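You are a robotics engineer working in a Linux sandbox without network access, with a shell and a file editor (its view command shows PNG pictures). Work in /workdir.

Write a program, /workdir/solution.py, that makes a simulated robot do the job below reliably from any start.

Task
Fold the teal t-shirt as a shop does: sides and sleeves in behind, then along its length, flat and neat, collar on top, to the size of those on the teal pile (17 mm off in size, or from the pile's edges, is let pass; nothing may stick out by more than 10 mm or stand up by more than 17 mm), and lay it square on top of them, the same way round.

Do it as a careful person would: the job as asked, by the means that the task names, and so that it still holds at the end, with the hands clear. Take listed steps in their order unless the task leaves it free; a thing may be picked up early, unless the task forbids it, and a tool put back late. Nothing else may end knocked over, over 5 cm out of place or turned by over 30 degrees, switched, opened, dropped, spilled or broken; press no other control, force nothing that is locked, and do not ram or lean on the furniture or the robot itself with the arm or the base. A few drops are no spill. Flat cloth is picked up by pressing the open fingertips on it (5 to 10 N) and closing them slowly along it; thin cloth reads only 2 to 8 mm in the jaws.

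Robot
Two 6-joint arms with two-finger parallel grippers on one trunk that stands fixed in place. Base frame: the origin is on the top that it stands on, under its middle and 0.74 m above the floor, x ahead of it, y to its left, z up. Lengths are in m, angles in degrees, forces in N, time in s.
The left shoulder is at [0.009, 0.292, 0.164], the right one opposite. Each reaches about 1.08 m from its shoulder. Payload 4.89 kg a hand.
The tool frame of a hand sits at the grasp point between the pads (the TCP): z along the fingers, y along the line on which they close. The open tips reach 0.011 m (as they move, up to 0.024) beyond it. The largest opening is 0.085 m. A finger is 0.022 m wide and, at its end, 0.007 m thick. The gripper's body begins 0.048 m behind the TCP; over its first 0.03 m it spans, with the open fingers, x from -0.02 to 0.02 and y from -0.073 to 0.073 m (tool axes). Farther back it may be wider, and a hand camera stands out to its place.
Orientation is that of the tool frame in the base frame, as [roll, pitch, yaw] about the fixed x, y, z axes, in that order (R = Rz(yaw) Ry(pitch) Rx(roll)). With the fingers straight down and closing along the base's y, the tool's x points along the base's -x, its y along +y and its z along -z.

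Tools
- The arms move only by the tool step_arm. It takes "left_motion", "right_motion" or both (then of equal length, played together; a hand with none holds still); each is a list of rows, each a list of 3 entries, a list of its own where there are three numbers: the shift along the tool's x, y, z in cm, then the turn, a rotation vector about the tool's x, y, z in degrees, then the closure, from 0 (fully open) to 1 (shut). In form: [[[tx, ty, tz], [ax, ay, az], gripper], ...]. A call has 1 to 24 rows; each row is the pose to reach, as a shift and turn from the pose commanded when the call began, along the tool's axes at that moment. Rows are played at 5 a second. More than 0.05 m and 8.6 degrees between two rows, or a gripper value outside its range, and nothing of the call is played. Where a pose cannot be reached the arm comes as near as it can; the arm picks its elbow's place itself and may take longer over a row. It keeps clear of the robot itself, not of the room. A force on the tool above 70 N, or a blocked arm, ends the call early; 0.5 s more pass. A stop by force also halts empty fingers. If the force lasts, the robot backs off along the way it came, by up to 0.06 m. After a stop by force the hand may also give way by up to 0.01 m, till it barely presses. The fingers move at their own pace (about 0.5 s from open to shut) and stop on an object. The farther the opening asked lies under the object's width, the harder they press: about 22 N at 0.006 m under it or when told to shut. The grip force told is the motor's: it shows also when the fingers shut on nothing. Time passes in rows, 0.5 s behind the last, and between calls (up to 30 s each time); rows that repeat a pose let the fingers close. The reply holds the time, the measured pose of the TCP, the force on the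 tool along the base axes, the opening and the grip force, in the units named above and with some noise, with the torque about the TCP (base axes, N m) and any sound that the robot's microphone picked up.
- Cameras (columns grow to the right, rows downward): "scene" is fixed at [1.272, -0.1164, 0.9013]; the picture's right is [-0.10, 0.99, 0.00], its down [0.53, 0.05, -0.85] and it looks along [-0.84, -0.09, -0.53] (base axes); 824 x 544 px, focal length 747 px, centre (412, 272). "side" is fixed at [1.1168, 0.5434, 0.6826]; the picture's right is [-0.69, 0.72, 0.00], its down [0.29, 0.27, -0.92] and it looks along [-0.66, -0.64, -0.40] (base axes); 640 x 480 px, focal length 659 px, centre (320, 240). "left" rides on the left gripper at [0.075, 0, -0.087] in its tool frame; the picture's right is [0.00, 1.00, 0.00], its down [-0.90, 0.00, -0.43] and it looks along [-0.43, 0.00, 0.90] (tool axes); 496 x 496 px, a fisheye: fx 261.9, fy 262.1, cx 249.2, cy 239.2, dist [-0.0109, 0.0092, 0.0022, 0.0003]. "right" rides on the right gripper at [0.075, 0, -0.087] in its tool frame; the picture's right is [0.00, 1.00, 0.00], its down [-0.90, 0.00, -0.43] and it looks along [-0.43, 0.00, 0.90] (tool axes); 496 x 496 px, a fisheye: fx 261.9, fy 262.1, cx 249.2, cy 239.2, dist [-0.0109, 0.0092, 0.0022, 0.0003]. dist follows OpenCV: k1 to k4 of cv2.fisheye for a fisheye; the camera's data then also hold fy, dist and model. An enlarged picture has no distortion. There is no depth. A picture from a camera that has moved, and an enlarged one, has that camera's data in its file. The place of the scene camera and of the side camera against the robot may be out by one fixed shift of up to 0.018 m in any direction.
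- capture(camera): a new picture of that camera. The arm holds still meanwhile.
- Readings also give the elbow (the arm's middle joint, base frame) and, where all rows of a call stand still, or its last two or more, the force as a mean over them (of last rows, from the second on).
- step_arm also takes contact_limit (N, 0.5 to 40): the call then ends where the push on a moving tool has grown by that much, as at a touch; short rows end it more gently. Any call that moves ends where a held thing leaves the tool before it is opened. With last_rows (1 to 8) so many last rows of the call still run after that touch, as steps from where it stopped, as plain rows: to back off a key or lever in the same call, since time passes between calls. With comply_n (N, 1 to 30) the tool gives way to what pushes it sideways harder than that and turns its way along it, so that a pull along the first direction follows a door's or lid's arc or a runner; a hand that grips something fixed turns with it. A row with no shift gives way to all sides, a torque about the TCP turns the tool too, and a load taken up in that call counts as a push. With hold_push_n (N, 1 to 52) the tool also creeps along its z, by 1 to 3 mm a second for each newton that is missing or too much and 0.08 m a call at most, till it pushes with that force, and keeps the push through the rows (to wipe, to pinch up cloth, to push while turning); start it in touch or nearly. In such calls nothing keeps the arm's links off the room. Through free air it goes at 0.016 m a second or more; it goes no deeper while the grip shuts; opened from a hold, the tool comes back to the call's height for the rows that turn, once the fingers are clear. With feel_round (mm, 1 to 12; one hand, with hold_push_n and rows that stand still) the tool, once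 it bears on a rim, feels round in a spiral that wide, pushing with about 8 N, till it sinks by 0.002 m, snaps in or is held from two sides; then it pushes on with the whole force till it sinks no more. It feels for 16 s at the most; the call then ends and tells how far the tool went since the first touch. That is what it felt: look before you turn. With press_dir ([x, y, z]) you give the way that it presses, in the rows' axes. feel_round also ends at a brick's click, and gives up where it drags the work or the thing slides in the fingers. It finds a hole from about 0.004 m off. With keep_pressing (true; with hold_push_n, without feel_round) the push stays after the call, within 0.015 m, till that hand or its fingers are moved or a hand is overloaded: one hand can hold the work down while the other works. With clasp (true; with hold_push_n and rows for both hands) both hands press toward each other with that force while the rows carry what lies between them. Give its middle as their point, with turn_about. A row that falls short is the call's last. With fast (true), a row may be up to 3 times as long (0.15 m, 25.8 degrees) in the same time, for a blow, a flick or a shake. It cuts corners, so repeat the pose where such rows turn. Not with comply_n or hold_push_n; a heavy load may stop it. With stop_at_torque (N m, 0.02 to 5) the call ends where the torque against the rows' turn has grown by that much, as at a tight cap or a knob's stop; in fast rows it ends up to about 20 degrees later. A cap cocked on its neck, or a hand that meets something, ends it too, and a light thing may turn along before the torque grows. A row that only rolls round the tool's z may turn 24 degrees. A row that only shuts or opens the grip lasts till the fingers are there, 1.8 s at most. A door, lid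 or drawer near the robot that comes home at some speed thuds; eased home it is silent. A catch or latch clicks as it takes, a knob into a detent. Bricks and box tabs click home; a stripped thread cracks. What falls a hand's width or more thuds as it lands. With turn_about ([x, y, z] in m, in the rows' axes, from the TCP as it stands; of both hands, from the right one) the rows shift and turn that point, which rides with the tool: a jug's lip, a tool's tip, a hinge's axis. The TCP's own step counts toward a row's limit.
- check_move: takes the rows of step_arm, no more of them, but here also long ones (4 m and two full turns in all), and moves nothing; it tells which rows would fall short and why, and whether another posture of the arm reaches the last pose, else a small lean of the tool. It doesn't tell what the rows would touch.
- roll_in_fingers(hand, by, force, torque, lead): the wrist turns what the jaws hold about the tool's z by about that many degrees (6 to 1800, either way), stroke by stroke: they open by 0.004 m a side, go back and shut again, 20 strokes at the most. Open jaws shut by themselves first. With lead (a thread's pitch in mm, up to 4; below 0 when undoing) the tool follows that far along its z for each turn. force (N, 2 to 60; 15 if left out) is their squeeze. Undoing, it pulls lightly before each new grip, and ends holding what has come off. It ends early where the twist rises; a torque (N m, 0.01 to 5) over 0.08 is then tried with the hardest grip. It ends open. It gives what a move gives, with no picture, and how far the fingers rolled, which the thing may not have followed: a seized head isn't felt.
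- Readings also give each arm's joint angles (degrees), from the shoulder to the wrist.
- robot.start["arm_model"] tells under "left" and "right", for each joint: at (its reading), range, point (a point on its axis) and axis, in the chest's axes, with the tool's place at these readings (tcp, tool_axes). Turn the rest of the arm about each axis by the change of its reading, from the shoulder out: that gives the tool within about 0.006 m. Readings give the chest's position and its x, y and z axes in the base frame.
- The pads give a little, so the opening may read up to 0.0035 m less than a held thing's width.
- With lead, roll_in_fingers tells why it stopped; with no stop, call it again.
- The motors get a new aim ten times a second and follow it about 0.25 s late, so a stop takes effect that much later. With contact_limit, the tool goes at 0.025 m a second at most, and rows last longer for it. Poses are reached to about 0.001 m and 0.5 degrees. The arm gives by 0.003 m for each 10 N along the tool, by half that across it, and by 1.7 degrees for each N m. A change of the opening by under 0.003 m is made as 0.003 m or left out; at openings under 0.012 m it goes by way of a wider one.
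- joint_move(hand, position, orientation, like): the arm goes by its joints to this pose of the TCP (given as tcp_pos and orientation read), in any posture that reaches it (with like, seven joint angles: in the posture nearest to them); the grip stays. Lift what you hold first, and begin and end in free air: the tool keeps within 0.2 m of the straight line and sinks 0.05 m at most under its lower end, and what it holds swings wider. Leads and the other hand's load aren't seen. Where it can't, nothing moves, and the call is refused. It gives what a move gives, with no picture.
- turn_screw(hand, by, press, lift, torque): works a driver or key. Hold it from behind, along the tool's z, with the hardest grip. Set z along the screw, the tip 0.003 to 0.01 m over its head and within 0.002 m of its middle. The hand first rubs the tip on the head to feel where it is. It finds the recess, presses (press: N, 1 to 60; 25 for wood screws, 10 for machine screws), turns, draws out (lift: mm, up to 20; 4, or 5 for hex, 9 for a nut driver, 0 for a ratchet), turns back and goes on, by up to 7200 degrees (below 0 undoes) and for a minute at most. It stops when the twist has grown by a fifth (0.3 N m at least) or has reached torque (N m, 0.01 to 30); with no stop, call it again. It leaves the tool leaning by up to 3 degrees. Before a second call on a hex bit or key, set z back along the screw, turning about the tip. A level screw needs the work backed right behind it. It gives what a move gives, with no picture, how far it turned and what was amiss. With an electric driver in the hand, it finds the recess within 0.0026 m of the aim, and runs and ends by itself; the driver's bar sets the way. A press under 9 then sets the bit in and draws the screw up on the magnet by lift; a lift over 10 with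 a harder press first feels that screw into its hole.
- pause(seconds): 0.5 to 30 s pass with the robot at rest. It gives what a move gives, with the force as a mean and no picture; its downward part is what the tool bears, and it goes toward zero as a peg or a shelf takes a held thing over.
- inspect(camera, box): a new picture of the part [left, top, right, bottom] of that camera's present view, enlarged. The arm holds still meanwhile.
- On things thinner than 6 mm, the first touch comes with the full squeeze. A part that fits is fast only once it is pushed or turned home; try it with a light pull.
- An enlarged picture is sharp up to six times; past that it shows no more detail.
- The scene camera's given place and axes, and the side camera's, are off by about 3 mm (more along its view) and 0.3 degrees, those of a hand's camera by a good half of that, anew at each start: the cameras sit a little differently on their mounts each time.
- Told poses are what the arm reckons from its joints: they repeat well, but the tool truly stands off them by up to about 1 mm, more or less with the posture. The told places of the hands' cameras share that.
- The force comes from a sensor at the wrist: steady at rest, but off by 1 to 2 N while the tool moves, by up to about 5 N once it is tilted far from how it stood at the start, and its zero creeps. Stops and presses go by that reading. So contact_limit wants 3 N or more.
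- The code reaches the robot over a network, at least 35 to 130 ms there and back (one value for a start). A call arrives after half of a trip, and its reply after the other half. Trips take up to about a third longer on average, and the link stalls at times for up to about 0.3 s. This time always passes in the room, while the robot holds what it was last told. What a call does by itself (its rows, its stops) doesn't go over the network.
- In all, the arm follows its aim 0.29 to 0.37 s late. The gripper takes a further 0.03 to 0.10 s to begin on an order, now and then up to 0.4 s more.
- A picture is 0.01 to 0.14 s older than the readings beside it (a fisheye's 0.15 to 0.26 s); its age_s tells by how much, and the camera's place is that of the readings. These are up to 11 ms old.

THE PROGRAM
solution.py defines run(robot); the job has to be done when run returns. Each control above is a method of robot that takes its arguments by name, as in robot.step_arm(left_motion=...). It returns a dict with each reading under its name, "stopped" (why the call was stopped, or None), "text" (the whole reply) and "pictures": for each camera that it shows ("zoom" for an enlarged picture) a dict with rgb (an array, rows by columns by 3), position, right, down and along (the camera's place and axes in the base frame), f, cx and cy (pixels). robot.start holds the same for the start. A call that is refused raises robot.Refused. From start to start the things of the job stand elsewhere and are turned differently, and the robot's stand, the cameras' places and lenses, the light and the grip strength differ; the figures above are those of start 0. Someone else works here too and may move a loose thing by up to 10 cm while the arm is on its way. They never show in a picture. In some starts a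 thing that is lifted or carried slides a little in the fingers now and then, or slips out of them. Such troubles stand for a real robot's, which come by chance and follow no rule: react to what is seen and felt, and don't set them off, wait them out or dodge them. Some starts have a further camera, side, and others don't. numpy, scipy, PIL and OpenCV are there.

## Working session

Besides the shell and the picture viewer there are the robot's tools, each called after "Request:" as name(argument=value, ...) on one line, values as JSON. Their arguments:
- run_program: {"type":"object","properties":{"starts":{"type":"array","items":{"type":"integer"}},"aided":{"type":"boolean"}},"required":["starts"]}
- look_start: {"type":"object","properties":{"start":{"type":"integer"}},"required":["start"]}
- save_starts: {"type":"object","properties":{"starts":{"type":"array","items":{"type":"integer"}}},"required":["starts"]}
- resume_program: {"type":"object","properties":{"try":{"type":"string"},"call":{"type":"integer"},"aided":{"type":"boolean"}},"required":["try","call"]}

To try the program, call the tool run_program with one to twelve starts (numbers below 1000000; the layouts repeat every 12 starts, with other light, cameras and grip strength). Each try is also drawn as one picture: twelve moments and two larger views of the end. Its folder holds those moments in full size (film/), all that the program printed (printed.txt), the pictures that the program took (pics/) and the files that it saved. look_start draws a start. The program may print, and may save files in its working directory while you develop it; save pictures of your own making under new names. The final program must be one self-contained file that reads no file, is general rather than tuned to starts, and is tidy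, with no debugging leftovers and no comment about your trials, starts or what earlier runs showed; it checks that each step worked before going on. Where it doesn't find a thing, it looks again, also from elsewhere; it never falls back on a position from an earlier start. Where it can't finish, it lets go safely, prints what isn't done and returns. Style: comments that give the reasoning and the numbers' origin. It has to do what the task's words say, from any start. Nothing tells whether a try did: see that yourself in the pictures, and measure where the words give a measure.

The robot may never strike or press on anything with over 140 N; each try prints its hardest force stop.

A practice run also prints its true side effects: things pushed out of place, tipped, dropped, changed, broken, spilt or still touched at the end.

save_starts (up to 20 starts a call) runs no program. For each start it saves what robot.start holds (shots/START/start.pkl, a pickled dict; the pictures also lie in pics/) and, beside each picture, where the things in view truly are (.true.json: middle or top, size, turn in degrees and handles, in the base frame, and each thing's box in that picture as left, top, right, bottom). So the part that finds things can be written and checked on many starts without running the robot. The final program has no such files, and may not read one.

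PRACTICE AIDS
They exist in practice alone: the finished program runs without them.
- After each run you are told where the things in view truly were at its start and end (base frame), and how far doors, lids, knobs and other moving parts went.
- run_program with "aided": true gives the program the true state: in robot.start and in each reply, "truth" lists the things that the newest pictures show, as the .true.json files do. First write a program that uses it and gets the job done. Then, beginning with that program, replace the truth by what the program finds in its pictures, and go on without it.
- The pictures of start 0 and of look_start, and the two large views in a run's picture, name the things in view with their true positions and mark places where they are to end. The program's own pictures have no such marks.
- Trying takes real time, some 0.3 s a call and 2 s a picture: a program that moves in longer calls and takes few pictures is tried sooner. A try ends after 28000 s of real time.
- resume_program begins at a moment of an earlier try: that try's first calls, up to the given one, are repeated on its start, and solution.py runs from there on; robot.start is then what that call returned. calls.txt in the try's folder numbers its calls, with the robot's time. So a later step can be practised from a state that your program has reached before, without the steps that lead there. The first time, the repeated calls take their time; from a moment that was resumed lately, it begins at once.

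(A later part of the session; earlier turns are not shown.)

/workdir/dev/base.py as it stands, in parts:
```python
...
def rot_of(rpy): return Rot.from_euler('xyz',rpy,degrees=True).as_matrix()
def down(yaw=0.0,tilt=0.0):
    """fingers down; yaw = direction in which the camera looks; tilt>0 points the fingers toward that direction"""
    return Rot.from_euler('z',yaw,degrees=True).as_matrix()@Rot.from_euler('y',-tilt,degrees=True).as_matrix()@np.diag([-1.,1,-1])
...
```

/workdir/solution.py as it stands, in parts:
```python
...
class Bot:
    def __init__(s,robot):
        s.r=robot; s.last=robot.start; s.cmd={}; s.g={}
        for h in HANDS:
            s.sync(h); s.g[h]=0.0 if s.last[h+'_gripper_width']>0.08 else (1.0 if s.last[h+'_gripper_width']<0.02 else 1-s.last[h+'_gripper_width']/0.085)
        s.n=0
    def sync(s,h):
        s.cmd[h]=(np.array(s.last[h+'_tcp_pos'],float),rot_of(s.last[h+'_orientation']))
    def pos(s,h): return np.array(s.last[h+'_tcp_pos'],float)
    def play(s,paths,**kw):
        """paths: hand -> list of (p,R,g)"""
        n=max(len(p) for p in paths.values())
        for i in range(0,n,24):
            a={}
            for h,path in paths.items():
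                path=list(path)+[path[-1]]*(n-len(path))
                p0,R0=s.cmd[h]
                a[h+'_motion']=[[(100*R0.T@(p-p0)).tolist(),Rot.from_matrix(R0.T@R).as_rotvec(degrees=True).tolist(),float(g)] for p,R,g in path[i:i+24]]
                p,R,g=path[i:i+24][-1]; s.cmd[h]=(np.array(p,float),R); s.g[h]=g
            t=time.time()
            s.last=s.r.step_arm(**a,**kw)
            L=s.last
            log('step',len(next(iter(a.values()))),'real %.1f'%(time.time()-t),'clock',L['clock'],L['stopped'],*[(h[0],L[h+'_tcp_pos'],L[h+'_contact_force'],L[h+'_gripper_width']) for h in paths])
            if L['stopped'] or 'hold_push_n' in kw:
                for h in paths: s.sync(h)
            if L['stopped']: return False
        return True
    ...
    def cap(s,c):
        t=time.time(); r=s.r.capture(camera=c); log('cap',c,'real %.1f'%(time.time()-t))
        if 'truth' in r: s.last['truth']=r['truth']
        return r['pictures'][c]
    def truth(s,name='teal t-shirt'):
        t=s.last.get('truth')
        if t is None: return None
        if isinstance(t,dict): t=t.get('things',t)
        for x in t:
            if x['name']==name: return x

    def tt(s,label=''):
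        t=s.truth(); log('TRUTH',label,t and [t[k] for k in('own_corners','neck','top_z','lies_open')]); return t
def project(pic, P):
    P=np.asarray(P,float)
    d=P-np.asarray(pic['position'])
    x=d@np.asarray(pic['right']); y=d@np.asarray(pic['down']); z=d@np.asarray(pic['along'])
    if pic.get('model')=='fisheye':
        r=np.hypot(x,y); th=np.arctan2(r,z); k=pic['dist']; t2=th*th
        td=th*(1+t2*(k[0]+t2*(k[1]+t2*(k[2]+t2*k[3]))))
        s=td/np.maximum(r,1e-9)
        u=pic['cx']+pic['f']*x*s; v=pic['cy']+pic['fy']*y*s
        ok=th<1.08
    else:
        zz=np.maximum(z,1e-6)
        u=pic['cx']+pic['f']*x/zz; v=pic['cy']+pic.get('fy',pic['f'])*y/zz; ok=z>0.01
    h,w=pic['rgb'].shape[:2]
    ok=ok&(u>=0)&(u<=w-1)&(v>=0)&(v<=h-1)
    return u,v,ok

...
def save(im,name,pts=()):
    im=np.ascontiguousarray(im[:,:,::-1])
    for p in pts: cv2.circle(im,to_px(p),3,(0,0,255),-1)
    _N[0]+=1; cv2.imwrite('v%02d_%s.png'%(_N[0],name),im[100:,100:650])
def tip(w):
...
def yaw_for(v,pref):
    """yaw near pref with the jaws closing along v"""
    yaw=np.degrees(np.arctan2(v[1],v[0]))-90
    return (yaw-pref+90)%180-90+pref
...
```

View /workdir/tmp/a.png

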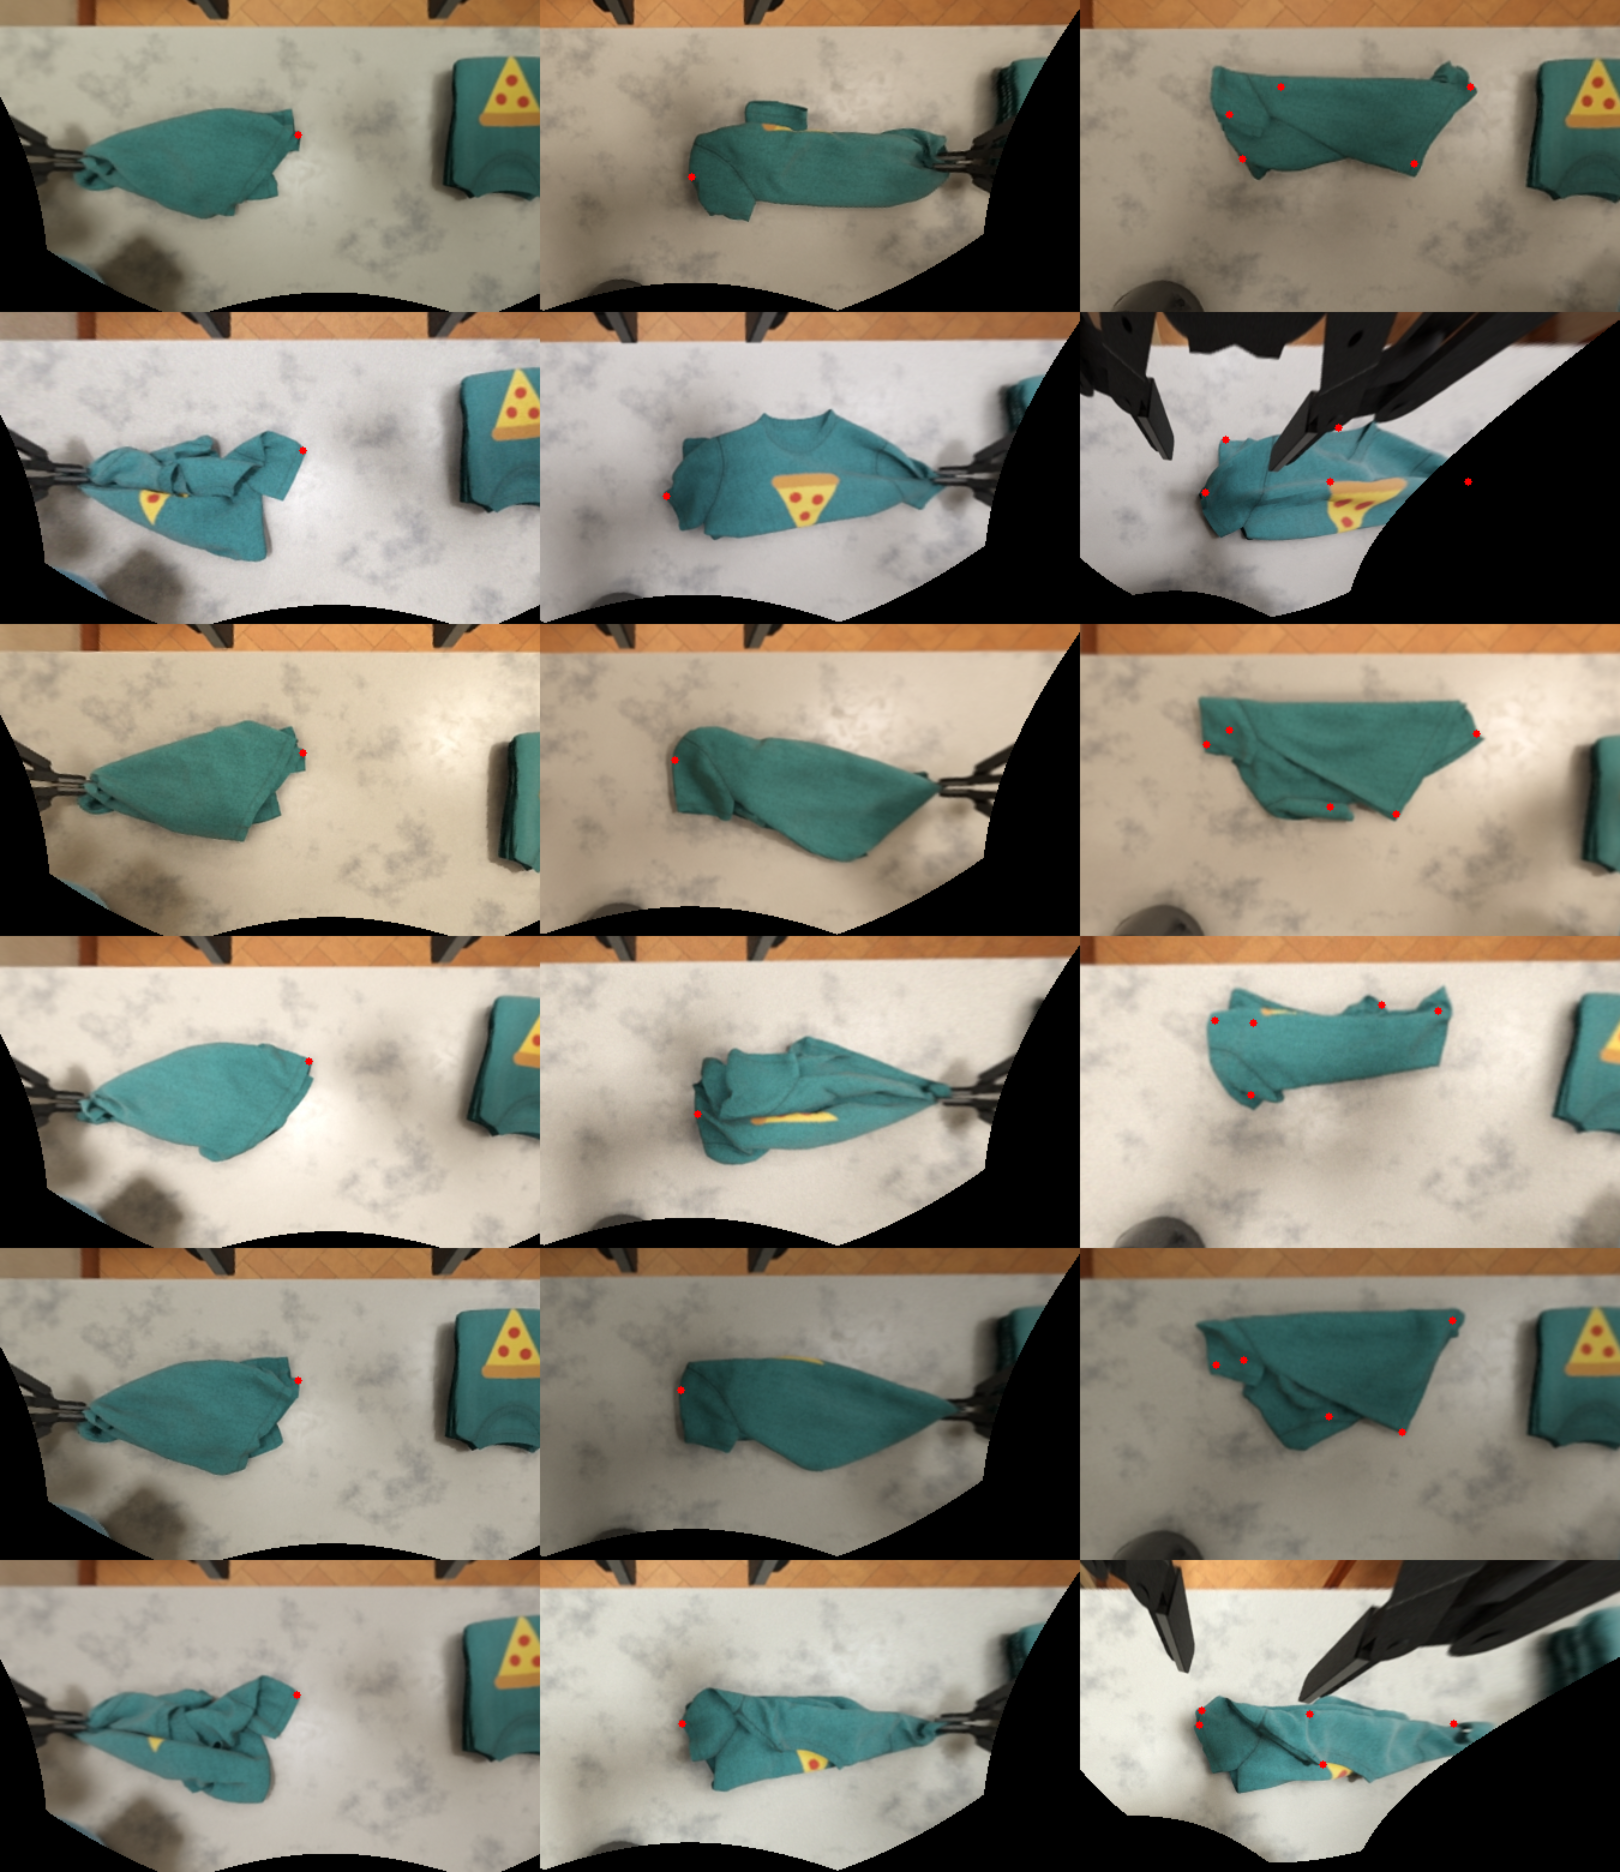

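```bash
cd /workdir; cat >> dev/base.py <<'EOF'
def posture(h,p,R):
    """UR5e-like closed form. Returns joint angles (deg) and link points, or None."""
    s=1 if h=='left' else -1
    M=np.array([1,s,1.]); p=np.asarray(p)*M; z=R[:,2]*M; x=R[:,0]*M
    B=np.array([0.06,0.42,0.164]); C=p-0.242*z
    r=np.hypot(*(C-B)[:2])
    if r<0.15: return None
    phi=np.arctan2(C[1]-B[1],C[0]-B[0])+np.arcsin(0.1335/r)
    u=np.array([np.cos(phi),np.sin(phi),0]); n=np.array([-u[1],u[0],0]); up=np.array([0,0,1.])
    a=np.cross(z,n); sa=np.linalg.norm(a)
    if sa<0.2: return None
    a/=sa; W=C-0.1*a
    du,dz=(W-B)@u,W[2]-B[2]; d=np.hypot(du,dz)
    c=(d*d-0.425**2-0.392**2)/(2*0.425*0.392)
    if abs(c)>1: return None
    q3=np.arccos(c); q2=np.arctan2(du,dz)-np.arctan2(0.392*np.sin(q3),0.425+0.392*np.cos(q3))
    q4=q2+q3+np.arctan2(a[2],a@u); q5=np.arccos(-z@n)
    q6=np.arctan2(x@np.cross(z,a),-x@a)
    E=B+0.425*(u*np.sin(q2)+up*np.cos(q2))
    return np.degrees([-phi,q2,q3,q4,q5,q6]),dict(E=E*M,W=W*M,C=C*M,n=n*M,a=a*M,B=B*M)
EOF
python3 - <<'EOF'
import sys; sys.path.insert(0,'/workdir/dev')
from base import *
np.set_printoptions(precision=3,suppress=True,linewidth=150)
for h,p,R in [('left',[0.33,0.2,0.35],down(-90)),('right',[0.3,-0.05,0.6],down(0)),('left',[0.35,0.4,0.35],down(-90,40)),('left',[0.2962,0.2903,0.0899],down(-55,8)),('left',[0.3221, 0.2999, 0.1833],down(-50,0)),('left',[0.2973,-0.0127,0.0312],rot_of([180,0,124.4]))]:
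    q,L=posture(h,p,R); print(h,q,L['E'],L['E']-0.2*L['n']*1)
for z in (0.02,0.1,0.2,0.3,0.45):
  for name,Rf in (('down',lambda x,y:down(0)),('inward20',lambda x,y:down(np.degrees(np.arctan2(y-0.42,x-0.06))+25,-20))):
    print(z,name)
    for x in (0.45,0.4,0.35,0.3,0.25,0.2,0.15):
        row=''
        for y in np.arange(0.7,-0.3,-0.05):
            r=posture('left',[x,y,z],Rf(x,y))
            row+='  . ' if r is None or r[0][2]>164 else '%4d'%(100*min(r[1]['E'][0]+0.05*r[1]['n'][0],r[1]['E'][0]-0.2*r[1]['n'][0]))
        print('%.2f'%x,row)
print('    ',''.join('%4d'%round(100*y) for y in np.arange(0.7,-0.3,-0.05)))
EOF
```

```text
left [ 16.635 -23.356 107.819  84.463  90.    -73.365] [-0.101  0.468  0.554] [-0.159  0.277  0.554]
right [39.41   2.881 46.82  49.701 90.    39.41 ] [ 0.077 -0.406  0.588] [-0.05  -0.252  0.588]
left [ -49.7    -25.512  109.402   51.272   65.434 -146.99 ] [-0.058  0.28   0.548] [0.094 0.151 0.548]
left [ -8.63  -35.122 153.832 122.281  82.837 -63.407] [-0.182  0.383  0.512] [-0.152  0.186  0.512]
left [ -2.966 -31.717 136.531 104.814  90.    -52.966] [-0.163  0.408  0.526] [-0.153  0.209  0.526]
left [ 45.564  16.507 123.039 139.546  90.    -10.036] [0.145 0.334 0.571] [0.002 0.194 0.571]
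0.02 down
0.45    9   9   8   8   8   8   9  10  12  11  11  10  10  10  10  10  10  10  10  11
0.40    6   5   5   4   3   3   4   5   7   7   7   6   6   7   7   7   7   7   8   8
0.35    4   3   1   0  -1  -2  -1   0   2   2   2   2   3   3   4   4   4   5   5   5
0.30    2   0   0  -3  -6  -8  -9  -8  -4  -2  -2  -1   0   0   0   1   1   2   2   2
0.25    0   0  -1  -4  .   .   .   .  -13  -9  -7  -5  -4  -2  -2  -1   0   0   0   0
0.20    0   0   0  .   .   .   .   .   .  -18 -13  -9  -7  -5  -4  -4  -3  -2  -2  -2
0.15    2   3  .   .   .   .   .   .   .   .  -18 -13 -10  -8  -7  -6  -5  -5  -4  -4
0.02 inward20
0.45   11  11  11  11  12  12  13  15  16  16  16  15  15  15  14  14  14  15  15  15
0.40    8   8   8   8   8   8   9  10  12  12  12  11  11  11  11  11  11  11  12  12
0.35    6   5   4   4   3   3   4   6   8   8   8   7   7   7   8   8   8   8   8   9
0.30    3   3   2   1   0  -1   0   0   3   3   3   3   4   4   4   5   5   5   5   6
0.25    2   1   0  -1  -3  -6  -7  -5  -1  -1  -1   0   0   0   1   1   2   2   3   3
0.20    1   0   0  -1  -4 -10 -14 -13  -8  -7  -5  -4  -3  -2  -1  -1   0   0   0   0
0.15    0   1   2   3   3  .   .  -24 -17 -13 -10  -8  -6  -5  -4  -3  -3  -2  -2  -2
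0.1 down
0.45    5   4   2   1   0   0   0   1   3   4   4   4   4   5   6   6   7   8   8   9
0.40    2   1   0  -2  -4  -5  -5  -3  -1  -1   0   0   0   1   2   3   4   5   6   6
0.35    0  -1  -3  -6  -9 -11 -11 -10  -7  -6  -6  -4  -3  -1   0   0   1   2   3   3
0.30    0  -2  -5  -8 -12 -16 -18 -18 -15 -13 -11  -9  -7  -5  -3  -2  -1   0   0   1
0.25    0  -2  -4  -8 -12 -18 -24 -26 -22 -20 -17 -14 -11  -8  -6  -5  -3  -2  -1  -1
0.20    0   0   0   0  -2  .   .  -31 -30 -27 -22 -18 -14 -11  -9  -7  -6  -5  -4  -3
0.15    3   5   9  17  .   .   .   .  -35 -33 -26 -20 -16 -13 -11  -9  -8  -7  -6  -5
0.1 inward20
0.45    8   8   7   7   6   6   7   8  10  11  10  10  10  11  11  12  12  13  13  14
0.40    5   5   4   3   2   2   2   3   6   6   6   6   6   7   8   8   9   9  10  11
0.35    3   2   0   0  -2  -2  -2  -1   0   1   1   2   2   3   4   5   6   6   7   8
0.30    1   0  -1  -3  -5  -8  -8  -7  -4  -4  -3  -2  -1   0   1   2   2   3   4   5
0.25    0   0  -2  -4  -8 -12 -14 -14 -10 -10  -8  -6  -5  -3  -2   0   0   0   1   2
0.20    0   0   0  -2  -6 -13 -20 -21 -17 -16 -13 -10  -8  -6  -4  -3  -2  -1  -1   0
0.15    2   3   4   4   3  -5 -22 -28 -24 -21 -17 -13 -11  -9  -7  -6  -5  -4  -3  -3
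0.2 down
0.45    1   0  -1  -3  -4  -5  -5  -4  -2  -1  -1  -1   0   1   2   3   4   6   7   8
0.40    0  -2  -4  -7  -9 -10 -10  -9  -7  -7  -6  -5  -4  -2  -1   0   1   2   4   5
0.35   -2  -4  -7 -10 -13 -15 -16 -16 -13 -12 -12 -10  -8  -6  -4  -2  -1   0   1   2
0.30   -2  -5  -8 -11 -15 -19 -21 -22 -19 -18 -17 -15 -12 -10  -7  -5  -4  -2  -1   0
0.25   -2  -3  -6  -9 -13 -19 -24 -27 -25 -24 -22 -19 -16 -13 -10  -8  -6  -5  -3  -2
0.20    0   0   0   0  -1  .   .  -29 -30 -29 -26 -22 -18 -15 -12 -10  -8  -7  -5  -4
0.15    4   6   9  16  .   .   .   .  -34 -33 -29 -24 -20 -16 -14 -11 -10  -8  -7  -6
0.2 inward20
0.45    6   5   4   3   2   2   2   3   5   6   6   6   7   8   8   9  11  12  13  14
0.40    3   2   0   0  -1  -2  -2  -1   0   1   1   1   2   3   5   6   7   8   9  11
0.35    1   0  -2  -4  -6  -7  -7  -6  -4  -3  -3  -2  -1   0   1   2   4   5   6   7
0.30    0  -1  -3  -6  -9 -11 -13 -12  -9  -9  -8  -7  -5  -3  -1   0   0   2   3   4
0.25    0  -1  -3  -6 -10 -14 -18 -18 -14 -14 -13 -11  -9  -6  -5  -3  -1   0   0   1
0.20    0   0   0  -3  -7 -14 -21 -23 -20 -20 -17 -15 -12  -9  -7  -6  -4  -3  -2  -1
0.15    2   3   4   5   3  -5 -21 -28 -26 -25 -21 -17 -14 -11  -9  -8  -6  -5  -4  -3
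0.3 down
0.45    0  -1  -3  -5  -6  -7  -7  -6  -4  -4  -4  -3  -2   0   0   2   3   5   6   8
0.40   -2  -4  -6  -8 -10 -12 -12 -11  -9  -9  -9  -8  -6  -5  -3  -1   0   1   3   5
0.35   -3  -5  -8 -11 -13 -16 -17 -17 -15 -14 -14 -12 -10  -8  -6  -4  -2  -1   0   2
0.30   -3  -5  -8 -11 -15 -18 -21 -21 -19 -19 -18 -16 -14 -12  -9  -7  -5  -3  -2   0
0.25   -2  -3  -6  -8 -12 -18 -23 -26 -24 -24 -23 -20 -17 -14 -12  -9  -7  -6  -4  -3
0.20    0   0   0   0  -1  .   .  -28 -28 -28 -26 -23 -20 -16 -14 -11  -9  -8  -6  -5
0.15    4   6   9  15  .   .   .   .  -32 -32 -29 -25 -21 -18 -15 -13 -11  -9  -8  -7
0.3 inward20
0.45    5   3   2   1   0   0   0   1   3   4   4   4   5   6   7   9  10  12  14  . 
0.40    2   0   0  -2  -3  -4  -4  -3  -1   0   0   0   1   2   3   5   6   8  10  . 
0.35    0  -1  -3  -5  -7  -8  -9  -8  -6  -5  -5  -4  -3  -1   0   1   3   4   6   8
0.30    0  -2  -4  -7  -9 -12 -13 -13 -10 -10 -10  -8  -7  -5  -3  -1   0   1   3   5
0.25    0  -1  -3  -6 -10 -14 -17 -18 -15 -15 -14 -12 -10  -8  -6  -4  -2  -1   0   1
0.20    0   0   0  -3  -7 -13 -20 -22 -20 -20 -18 -16 -13 -11  -8  -7  -5  -3  -2  -1
0.15    3   4   4   5   3  -4 -20 -26 -25 -24 -21 -18 -15 -13 -10  -9  -7  -6  -4  -3
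0.45 down
0.45    1   0  -2  -3  -5  -5  -5  -4  -3  -3  -3  -2  -1   0   1   3   5   7  11  . 
0.40   -1  -3  -5  -7  -8 -10 -10  -9  -7  -7  -7  -6  -5  -4  -2   0   1   3   6  . 
0.35   -2  -4  -7  -9 -11 -13 -14 -14 -12 -12 -12 -11  -9  -7  -5  -3  -1   0   2   5
0.30   -2  -4  -7  -9 -12 -15 -18 -18 -16 -16 -16 -15 -13 -11  -8  -6  -4  -2   0   1
0.25   -1  -3  -5  -7 -10 -15 -19 -21 -20 -20 -20 -18 -16 -13 -11  -9  -7  -5  -3  -1
0.20    0   0   0   0  -1  .   .  -23 -23 -24 -23 -21 -18 -15 -13 -11  -9  -7  -5  -4
0.15    4   5   8  13  .   .   .   .  -27 -27 -25 -22 -19 -17 -14 -12 -10  -9  -7  -6
0.45 inward20
0.45    6   5   4   3   2   2   2   3   5   6   6   6   7   9  11  13  .   .   .   . 
0.40    3   2   0   0  -1  -2  -2  -1   0   1   1   1   2   4   6   8  11  .   .   . 
0.35    1   0  -2  -3  -5  -6  -6  -5  -3  -3  -3  -2  -1   0   2   4   6  .   .   . 
0.30    0  -1  -3  -5  -7 -10 -11 -10  -8  -8  -8  -7  -5  -3  -1   0   2   5  .   . 
0.25    0  -1  -3  -5  -8 -12 -14 -14 -12 -13 -12 -11  -9  -7  -5  -3   0   1  .   . 
0.20    0   0   0  -2  -6 -11 -17 -18 -16 -17 -16 -14 -12  -9  -7  -5  -3  -1   1  . 
0.15    2   3   4   4   2  -3 -16 -22 -21 -21 -19 -16 -14 -12  -9  -8  -6  -4  -2  . 
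       70  65  60  55  50  45  40  35  30  25  20  15  10   5   0  -5 -10 -15 -20 -25
```

```bash
cd /workdir; cat > dev/base.py <<'EOF'
import numpy as np, cv2, time, pickle
from scipy.spatial.transform import Rotation as Rot
def log(*a):
    with open('log.txt','a') as f: f.write(' '.join(str(np.round(x,3).tolist()) if isinstance(x,(np.ndarray,float)) else str(x) for x in a)+'\n')
HANDS=('left','right'); SIDE={'left':1,'right':-1}; OTHER={'left':'right','right':'left'}
TIP=0.024
def unit(v): v=np.asarray(v,float); return v/max(np.linalg.norm(v),1e-9)
def pose(p,yaw,lean=(0,0),w=0.0): return np.array([p[0],p[1],p[2],yaw,lean[0],lean[1],w],float)
def axes(q):
    c,s=np.cos(np.radians(q[3])),np.sin(np.radians(q[3]))
    R=np.array([[-c,-s,0],[-s,c,0],[0,0,-1.]])
    return cv2.Rodrigues(np.radians([q[5],-q[4],0.]))[0]@R
def tcp(q): R=axes(q); return q[:3]-TIP*R[:,2],R
def posture(h,q):
    p,R=tcp(q); M=np.array([1,SIDE[h],1.]); p=p*M; z=R[:,2]*M; x=R[:,0]*M
    B=np.array([0.06,0.42,0.164]); C=p-0.242*z
    r=np.hypot(*(C-B)[:2])
    if r<0.15: return None
    phi=np.arctan2(C[1]-B[1],C[0]-B[0])+np.arcsin(0.1335/r)
    u=np.array([np.cos(phi),np.sin(phi),0]); n=np.array([-u[1],u[0],0]); up=np.array([0,0,1.])
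    a=np.array([-z[2]*n[1],z[2]*n[0],z[0]*n[1]-z[1]*n[0]]); sa=np.linalg.norm(a)
    if sa<0.2: return None
    a/=sa; W=C-0.1*a
    du,dz=(W-B)@u,W[2]-B[2]; d=np.hypot(du,dz)
    c=(d*d-0.425**2-0.392**2)/(2*0.425*0.392)
    if abs(c)>1: return None
    q3=np.arccos(c); q2=np.arctan2(du,dz)-np.arctan2(0.392*np.sin(q3),0.425+0.392*np.cos(q3))
    E=B+0.425*(u*np.sin(q2)+up*np.cos(q2))
    return dict(E=E*M,W=W*M,C=C*M,n=n*M,a=a*M,B=B*M,bend=np.degrees(q3),head=SIDE[h]*np.degrees(phi),back=min(E[0]+0.05*n[0],E[0]-0.2*n[0]))
def eased(h,q):
    """lean the hand as little as needed for elbow and reach"""
    out=unit(q[:2]-[0.06,0.42*SIDE[h]]); far=np.linalg.norm(q[:2]-[0.06,0.42*SIDE[h]])>0.5 or q[2]>0.6
    for t in np.arange(0,60,1.0):
        r=q.copy(); r[4:6]+=out*t*(1 if far else -1); L=posture(h,r)
        if L and L['back']>-0.135 and 22<L['bend']<160: return r
    return q
class Bot:
    def __init__(s,robot):
        s.r=robot; s.last=robot.start; s.cmd={}; s.q={}
        for h in HANDS: s.sync(h,min(0.085,s.last[h+'_gripper_width']) if s.last[h+'_gripper_width']>0.02 else 0)
    def sync(s,h,w=None):
        p=np.array(s.last[h+'_tcp_pos'],float); R=Rot.from_euler('xyz',s.last[h+'_orientation'],degrees=True).as_matrix()
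        s.cmd[h]=(p,R); z=R[:,2]; lean=unit(z[:2])*np.degrees(np.arccos(np.clip(-z[2],-1,1)))
        x=cv2.Rodrigues(np.radians([-lean[1],lean[0],0.]))[0]@R[:,0]; yaw=np.degrees(np.arctan2(-x[1],-x[0]))
        J=s.last[h+'_joint angles']; ref=SIDE[h]*(J[6]-J[0]); yaw=(yaw-ref+180)%360-180+ref
        s.q[h]=pose(p+TIP*z,yaw,lean,s.q[h][6] if w is None else w)
    def pos(s,h): return s.q[h][:3].copy()
    def move(s,step=0.047,kw={},**ways):
        """ways: hand -> pose or list of poses; the hands pass their waypoints together"""
        ways={h:np.atleast_2d(np.array(v,float)) for h,v in ways.items()}; n=max(map(len,ways.values()))
        ways={h:np.vstack([s.q[h],v]+[v[-1]]*(n-len(v))) for h,v in ways.items()}
        rows={h:[] for h in ways}; prev=dict(s.cmd); fast=kw.get('fast')
        for i in range(n):
            k=max(1,max(int(np.ceil(max(np.linalg.norm(v[i+1,:3]-v[i,:3])/step,np.linalg.norm(v[i+1,3:6]-v[i,3:6])/(25 if fast else 8.4))-1e-6)) for v in ways.values()))
            for j in range(1,k+1):
                Q={h:v[i]+(v[i+1]-v[i])*j/k for h,v in ways.items()}
                T={h:tcp(eased(h,q)) for h,q in Q.items()}
                rv={h:Rot.from_matrix(prev[h][1].T@T[h][1]).as_rotvec() for h in T}
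                m=max(1,int(np.ceil(max(max(np.linalg.norm(T[h][0]-prev[h][0])/0.0497,np.degrees(np.linalg.norm(rv[h]))/8.55) for h in T)/(3 if fast else 1))))
                for h in T:
                    rows[h]+=[(prev[h][0]+(T[h][0]-prev[h][0])*t,prev[h][1]@Rot.from_rotvec(rv[h]*t).as_matrix(),Q[h][6]) for t in np.arange(1,m+1)/m]
                prev.update(T)
        N=len(next(iter(rows.values())))
        for i in range(0,N,24):
            a={}
            for h,path in rows.items():
                p0,R0=s.cmd[h]; part=path[i:i+24]
                a[h+'_motion']=[[(100*R0.T@(p-p0)).tolist(),Rot.from_matrix(R0.T@R).as_rotvec(degrees=True).tolist(),float(np.clip(1-w/0.085,0,1))] for p,R,w in part]
                s.cmd[h]=part[-1][:2]; s.q[h][6]=part[-1][2]
            t=time.time(); L=s.last=s.r.step_arm(**a,**kw)
            err=max(np.linalg.norm(s.cmd[h][0]-L[h+'_tcp_pos']) for h in rows)
            log('step',len(part),'real %.1f'%(time.time()-t),'clock',L['clock'],L['stopped'],'err %.3f'%err,*[(h[0],L[h+'_tcp_pos'],L[h+'_contact_force'],L[h+'_gripper_width']) for h in rows])
            if err>0.012: log('TEXT',L['text'].replace('\n',' | '))
            if L['stopped'] or 'hold_push_n' in kw:
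                for h in rows: s.sync(h)
                return not L['stopped']
        for h,v in ways.items(): s.q[h]=v[-1].copy()
        return True
    def at(s,h,p=None,yaw=None,lean=None,w=None,dz=0):
        q=s.q[h].copy()
        if p is not None: q[:len(p)]=p
        if yaw is not None: q[3]=yaw
        if lean is not None: q[4:6]=lean
        if w is not None: q[6]=w
        q[2]+=dz
        return q
    def cap(s,c,box=None):
        r=s.r.capture(camera=c) if box is None else s.r.inspect(camera=c,box=box)
        if 'truth' in r: s.last['truth']=r['truth']
        return next(iter(r['pictures'].values()))
    def truth(s,name='teal t-shirt'):
        for x in s.last.get('truth') or []:
            if x['name']==name: return x
    def tt(s,label=''):
        t=s.truth(); log('TRUTH',label,t and [t.get(k) for k in('own_corners','neck','top_z','lies_open')]); return t
def project(pic, P):
    P=np.asarray(P,float)
    d=P-np.asarray(pic['position'])
    x=d@np.asarray(pic['right']); y=d@np.asarray(pic['down']); z=d@np.asarray(pic['along'])
    if pic.get('model')=='fisheye':
        r=np.hypot(x,y); th=np.arctan2(r,z); k=pic['dist']; t2=th*th
        td=th*(1+t2*(k[0]+t2*(k[1]+t2*(k[2]+t2*k[3]))))
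        s=td/np.maximum(r,1e-9)
        u=pic['cx']+pic['f']*x*s; v=pic['cy']+pic['fy']*y*s
        ok=th<1.08
    else:
        zz=np.maximum(z,1e-6)
        u=pic['cx']+pic['f']*x/zz; v=pic['cy']+pic.get('fy',pic['f'])*y/zz; ok=z>0.01
    h,w=pic['rgb'].shape[:2]
    ok=ok&(u>=0)&(u<=w-1)&(v>=0)&(v<=h-1)
    return u,v,ok
RES=0.002; X0,X1,Y0,Y1=-0.05,0.8,-0.8,0.85
GX,GY=np.meshgrid(np.arange(X1,X0,-RES),np.arange(Y1,Y0,-RES),indexing='ij')
def to_xy(rc): rc=np.asarray(rc,float); return np.stack([X1-rc[...,0]*RES,Y1-rc[...,1]*RES],-1)
def to_px(xy): return (int(round((Y1-xy[1])/RES)),int(round((X1-xy[0])/RES)))
def top(pic,z=0.004):
    u,v,ok=project(pic,np.stack([GX,GY,np.full_like(GX,z)],-1))
    im=cv2.remap(pic['rgb'],u.astype(np.float32),v.astype(np.float32),cv2.INTER_LINEAR); im[~ok]=0
    return im
def teal(im):
    f=cv2.GaussianBlur(im.astype(np.float32),(0,0),0.8)+2
    return ((f[...,1]-f[...,0])/(f[...,1]+f[...,0])>0.22)&(f[...,2]<1.25*f[...,1])&(f[...,1]>18)
def blob(im,near):
    m=cv2.morphologyEx(teal(im).astype(np.uint8),cv2.MORPH_OPEN,np.ones((3,3)))
    n,lab,st,ce=cv2.connectedComponentsWithStats(m)
    best=min((i for i in range(1,n) if st[i,4]>1500),key=lambda i:np.linalg.norm(to_xy(ce[i][::-1])-near[:2]))
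    return to_xy(np.argwhere(lab==best))
_N=[0]
def save(im,name,pts=()):
    im=np.ascontiguousarray(im[:,:,::-1])
    for p in pts: cv2.circle(im,to_px(p),2,(0,0,255),-1)
    _N[0]+=1; cv2.imwrite('v%02d_%s.png'%(_N[0],name),im[100:400,150:600])
def short(w):
    """how much shorter the fingers are at opening w than shut"""
    return 0.057-np.sqrt(0.057**2-(w/2-0.005)**2)
def pinch(b,grips,w=0.04,force=7,z0=0.002):
    """grips: hand -> (xy,yaw[,lean])"""
    at=lambda h,z,w_: pose(np.r_[grips[h][0][:2],z-short(w_)],grips[h][1],grips[h][2] if len(grips[h])>2 else (0,0),w_)
    b.move(**{h:[at(h,z,w) for z in(0.055,0.015,z0+0.003,z0)] for h in grips})
    Z={h:z0+np.clip((b.last[h+'_contact_force'][2]-force)/3300,-0.003,0.02) for h in grips}
    b.move(**{h:[at(h,Z[h],w),at(h,Z[h],0)] for h in grips})
def yaw_for(v,pref):
    """yaw near pref with the jaws closing along v"""
    yaw=np.degrees(np.arctan2(v[1],v[0]))-90
    return (yaw-pref+90)%180-90+pref
def zoom(b,h,pts,m=0.02):
    pic=b.cap(h); P=np.array([[p[0]+a,p[1]+c,0.005] for p in pts for a in(-m,m) for c in(-m,m)])
    u,v,_=project(pic,P)
    return b.cap(h,[int(max(0,u.min())),int(max(0,v.min())),int(min(495,u.max())),int(min(495,v.max()))])
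EOF
cat > dev/e4.py <<'EOF'
def run(robot):
    b=Bot(robot); log('wall',time.time())
    t=b.tt('start'); c=np.array(t['centre']); k=np.array(t['own_corners'][3])
    b.move(left=pose([k[0],k[1],0.13],-60,w=0.04),right=pose([0.42,-0.45,0.3],0,w=0.04))
    v=unit((c-k)[:2])
    pinch(b,{'left':(k[:2],yaw_for(v,-30))})
    def look(h,name,near=np.array([0.32,0.15])):
        im=top(b.cap(h)); P=blob(im,near); t=b.tt(name); save(im,name,t['own_corners']+[t['neck']]); return P,np.array(t['own_corners'])
    def inward(P,k): return unit(P[np.linalg.norm(P-k[:2],axis=1)<0.04].mean(0)-k[:2])
    def grab(h,k,v): return {h:(k[:2]+v*0.012,yaw_for(v,30 if h=='right' else -30))}
    b.move(left=[pose([0.32,-0.08,0.5],-60),pose([0.34,0.1,0.15],-80),pose([0.38,0.36,0.02],-90,(0,-20))],right=[b.q['right'],b.q['right'],pose([0.38,-0.02,0.3],0,w=0.04)])
    P,K=look('right','line1')
    pinch(b,grab('right',K[1],inward(P,K[1])))
    b.move(left=[b.at('left',w=0.04),pose([0.42,0.55,0.3],0,w=0.04)])
    b.move(right=[pose([0.34,0.1,0.55],50),pose([0.36,0.3,0.5],70),pose([0.36,0.1,0.15],80),pose([0.36,-0.13,0.02],90,(0,20))],left=[b.q['left']]*3+[pose([0.42,0.25,0.3],0,w=0.04)])
    P,K=look('left','line2')
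    d=np.linalg.norm(P-b.pos('right')[:2],axis=1); k=P[d.argmax()]
    zoom(b,'left',[P.min(0),P.max(0)])
    pinch(b,grab('left',k,inward(P,k)))
    d=np.linalg.norm(b.pos('left')-b.pos('right')); y=0.09
    b.move(**{h:[pose([0.25,y+s*d/2,0.3],-90*s,(0,-20*s)),pose([0.33,y+s*d/2,0.1],-90*s,(0,-20*s)),pose([0.45,y+s*d/2,0.015],-90*s,(0,-20*s))] for h,s in SIDE.items()})
    b.move(left=[b.at('left',w=0.04),b.at('left',w=0.04,dz=0.08),pose([0.38,0.12,0.36],0,w=0.04)])
    P,K=look('left','side')
    zoom(b,'left',[P.min(0),P.max(0)])
    j=0 if np.linalg.norm(K[1]-b.pos('right'))<np.linalg.norm(K[0]-b.pos('right')) else 1
    v=inward(P,K[j])
    b.move(right=b.at('right',lean=(0,30)))
    pinch(b,{'left':(K[j][:2]+v*0.012,yaw_for(v,-90))})
    y=0.1; d=0.17
    b.move(**{h:[pose([0.3,y+s*d/2,0.48],-90*s,(0,-25*s))] for h,s in SIDE.items()})
    for i in range(12):
        f=np.array(b.last['left_contact_force'])-b.last['right_contact_force']
        if i==0: f0=f
        log('stretch',d,f-f0,b.truth()['own_corners'])
        if abs((f-f0)[1])>5: break
        d+=0.015
        b.move(**{h:[pose([0.3,y+s*d/2,0.48],-90*s,(0,-25*s))] for h,s in SIDE.items()})
    b.cap('scene'); b.cap('side'); b.tt('hung'); d-=0.012
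    b.move(**{h:[pose([0.14,y*0.5+s*d/2,0.44],-90*s,(0,-25*s)),pose([0.3,y+s*d/2,0.2],-90*s,(0,-25*s)),pose([0.5,y+s*d/2,0.012],-90*s,(0,-25*s))] for h,s in SIDE.items()})
    b.move(**{h:[b.at(h,w=0.04),b.at(h,w=0.04,dz=0.08)] for h in HANDS})
    b.move(left=pose([0.36,0.1,0.42],0,w=0.085),right=pose([0.45,-0.45,0.3],0,w=0.085))
    P,K=look('left','end'); zoom(b,'left',[P.min(0),P.max(0)])
    log('wall',time.time())
EOF
cat dev/base.py dev/e4.py > solution.py
```

```text
(no output)
```

Request:
run_program(starts=[0,1,2,8,11,12], aided=true)

```text
start 0: the program ran to its end; ended at 66 s after 34 calls; force stops 0; side effects: none; picture: runs/006_start0/film.png
truly, at the start (base frame, m): teal t-shirt middle [0.191, -0.082, 0.032], its own corners (two of the hem, then the upper outer ends) [[0.268, -0.042, 0.002], [0.2, -0.083, 0.002], [0.115, -0.002, 0.001], [0.268, -0.136, 0.001]], the middle of its top edge [0.097, -0.083, 0.002], 21% lying open; folded teal t-shirt middle [0.38, -0.281, 0.031], turned 90.0 degrees; folded teal t-shirt middle [0.37, -0.284, 0.01], turned 87.0 degrees
truly, at the end (base frame, m): teal t-shirt middle [0.16, -0.013, 0.026], its own corners (two of the hem, then the upper outer ends) [[0.127, -0.065, 0.048], [0.165, -0.14, 0.025], [0.165, -0.131, 0.001], [0.144, 0.183, 0.003]], the middle of its top edge [0.157, 0.02, 0.002], 22% lying open; folded teal t-shirt middle [0.38, -0.281, 0.031], turned 90.0 degrees; folded teal t-shirt middle [0.37, -0.284, 0.01], turned 87.0 degrees

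start 1: the program ran to its end; ended at 68 s after 41 calls; force stops 0; side effects: shirt is still touched; picture: runs/006_start1/film.png
truly, at the start (base frame, m): teal t-shirt middle [0.229, -0.058, 0.032], its own corners (two of the hem, then the upper outer ends) [[0.301, -0.009, 0.002], [0.238, -0.058, 0.002], [0.144, 0.012, 0.001], [0.312, -0.102, 0.001]], the middle of its top edge [0.136, -0.07, 0.002], 20% lying open; folded teal t-shirt middle [0.381, -0.301, 0.031], turned 95.0 degrees; folded teal t-shirt middle [0.369, -0.308, 0.01], turned 92.0 degrees
truly, at the end (base frame, m): teal t-shirt middle [0.127, 0.047, 0.017], its own corners (two of the hem, then the upper outer ends) [[0.065, 0.284, 0.002], [0.061, 0.056, 0.002], [0.204, -0.089, 0.005], [0.201, 0.162, 0.01]], the middle of its top edge [0.167, -0.066, 0.002], 41% lying open

start 2: the program ran to its end; ended at 62 s after 34 calls; force stops 0; side effects: none; picture: runs/006_start2/film.png
truly, at the start (base frame, m): teal t-shirt middle [0.245, -0.008, 0.032], its own corners (two of the hem, then the upper outer ends) [[0.332, -0.01, 0.002], [0.253, -0.013, 0.002], [0.217, 0.098, 0.001], [0.287, -0.092, 0.001]], the middle of its top edge [0.163, 0.037, 0.002], 21% lying open; folded teal t-shirt middle [0.304, -0.369, 0.031], turned 90.0 degrees; folded teal t-shirt middle [0.294, -0.372, 0.01], turned 88.0 degrees
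truly, at the end (base frame, m): teal t-shirt middle [0.167, 0.063, 0.022], its own corners (two of the hem, then the upper outer ends) [[0.113, 0.12, 0.037], [0.213, 0.003, 0.026], [0.154, -0.131, 0.001], [0.131, 0.208, 0.007]], the middle of its top edge [0.158, 0.073, 0.001], 28% lying open; folded teal t-shirt middle [0.304, -0.369, 0.031], turned 90.0 degrees; folded teal t-shirt middle [0.294, -0.372, 0.01], turned 88.0 degrees

start 8: the program ran to its end; ended at 66 s after 34 calls; force stops 0; side effects: none; picture: runs/006_start8/film.png
truly, at the start (base frame, m): teal t-shirt middle [0.225, -0.084, 0.032], its own corners (two of the hem, then the upper outer ends) [[0.309, -0.065, 0.002], [0.233, -0.087, 0.002], [0.172, 0.013, 0.001], [0.285, -0.155, 0.001]], the middle of its top edge [0.134, -0.059, 0.002], 21% lying open; folded teal t-shirt middle [0.377, -0.329, 0.031], turned 82.0 degrees; folded teal t-shirt middle [0.367, -0.325, 0.01], turned 80.0 degrees
truly, at the end (base frame, m): teal t-shirt middle [0.151, -0.012, 0.027], its own corners (two of the hem, then the upper outer ends) [[0.116, -0.098, 0.076], [0.163, -0.174, 0.007], [0.142, -0.151, 0.001], [0.129, 0.178, 0.011]], the middle of its top edge [0.149, 0.038, 0.001], 23% lying open; folded teal t-shirt middle [0.377, -0.329, 0.031], turned 82.0 degrees; folded teal t-shirt middle [0.367, -0.325, 0.01], turned 80.0 degrees

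start 11: the program ran to its end; ended at 64 s after 34 calls; force stops 0; side effects: none; picture: runs/006_start11/film.png
truly, at the start (base frame, m): teal t-shirt middle [0.242, -0.009, 0.032], its own corners (two of the hem, then the upper outer ends) [[0.327, -0.03, 0.002], [0.248, -0.016, 0.002], [0.238, 0.101, 0.001], [0.265, -0.1, 0.001]], the middle of its top edge [0.171, 0.052, 0.002], 20% lying open; folded teal t-shirt middle [0.38, -0.338, 0.031], turned 80.0 degrees; folded teal t-shirt middle [0.37, -0.336, 0.01], turned 77.0 degrees
truly, at the end (base frame, m): teal t-shirt middle [0.14, -0.026, 0.023], its own corners (two of the hem, then the upper outer ends) [[0.166, -0.101, 0.057], [0.256, -0.137, 0.026], [0.186, -0.126, 0.001], [0.124, 0.154, 0.014]], the middle of its top edge [0.171, 0.026, 0.002], 28% lying open; folded teal t-shirt middle [0.38, -0.338, 0.031], turned 80.0 degrees; folded teal t-shirt middle [0.37, -0.336, 0.01], turned 77.0 degrees

start 12: the program ran to its end; ended at 67 s after 35 calls; force stops 0; side effects: none; picture: runs/006_start12/film.png
truly, at the start (base frame, m): teal t-shirt middle [0.191, -0.082, 0.032], its own corners (two of the hem, then the upper outer ends) [[0.268, -0.042, 0.002], [0.2, -0.083, 0.002], [0.115, -0.002, 0.001], [0.268, -0.136, 0.001]], the middle of its top edge [0.097, -0.083, 0.002], 21% lying open; folded teal t-shirt middle [0.38, -0.281, 0.031], turned 90.0 degrees; folded teal t-shirt middle [0.37, -0.284, 0.01], turned 87.0 degrees
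truly, at the end (base frame, m): teal t-shirt middle [0.154, 0.046, 0.026], its own corners (two of the hem, then the upper outer ends) [[0.168, 0.128, 0.051], [0.211, -0.04, 0.035], [0.183, -0.106, 0.001], [0.158, 0.199, 0.01]], the middle of its top edge [0.161, 0.047, 0.002], 24% lying open
```

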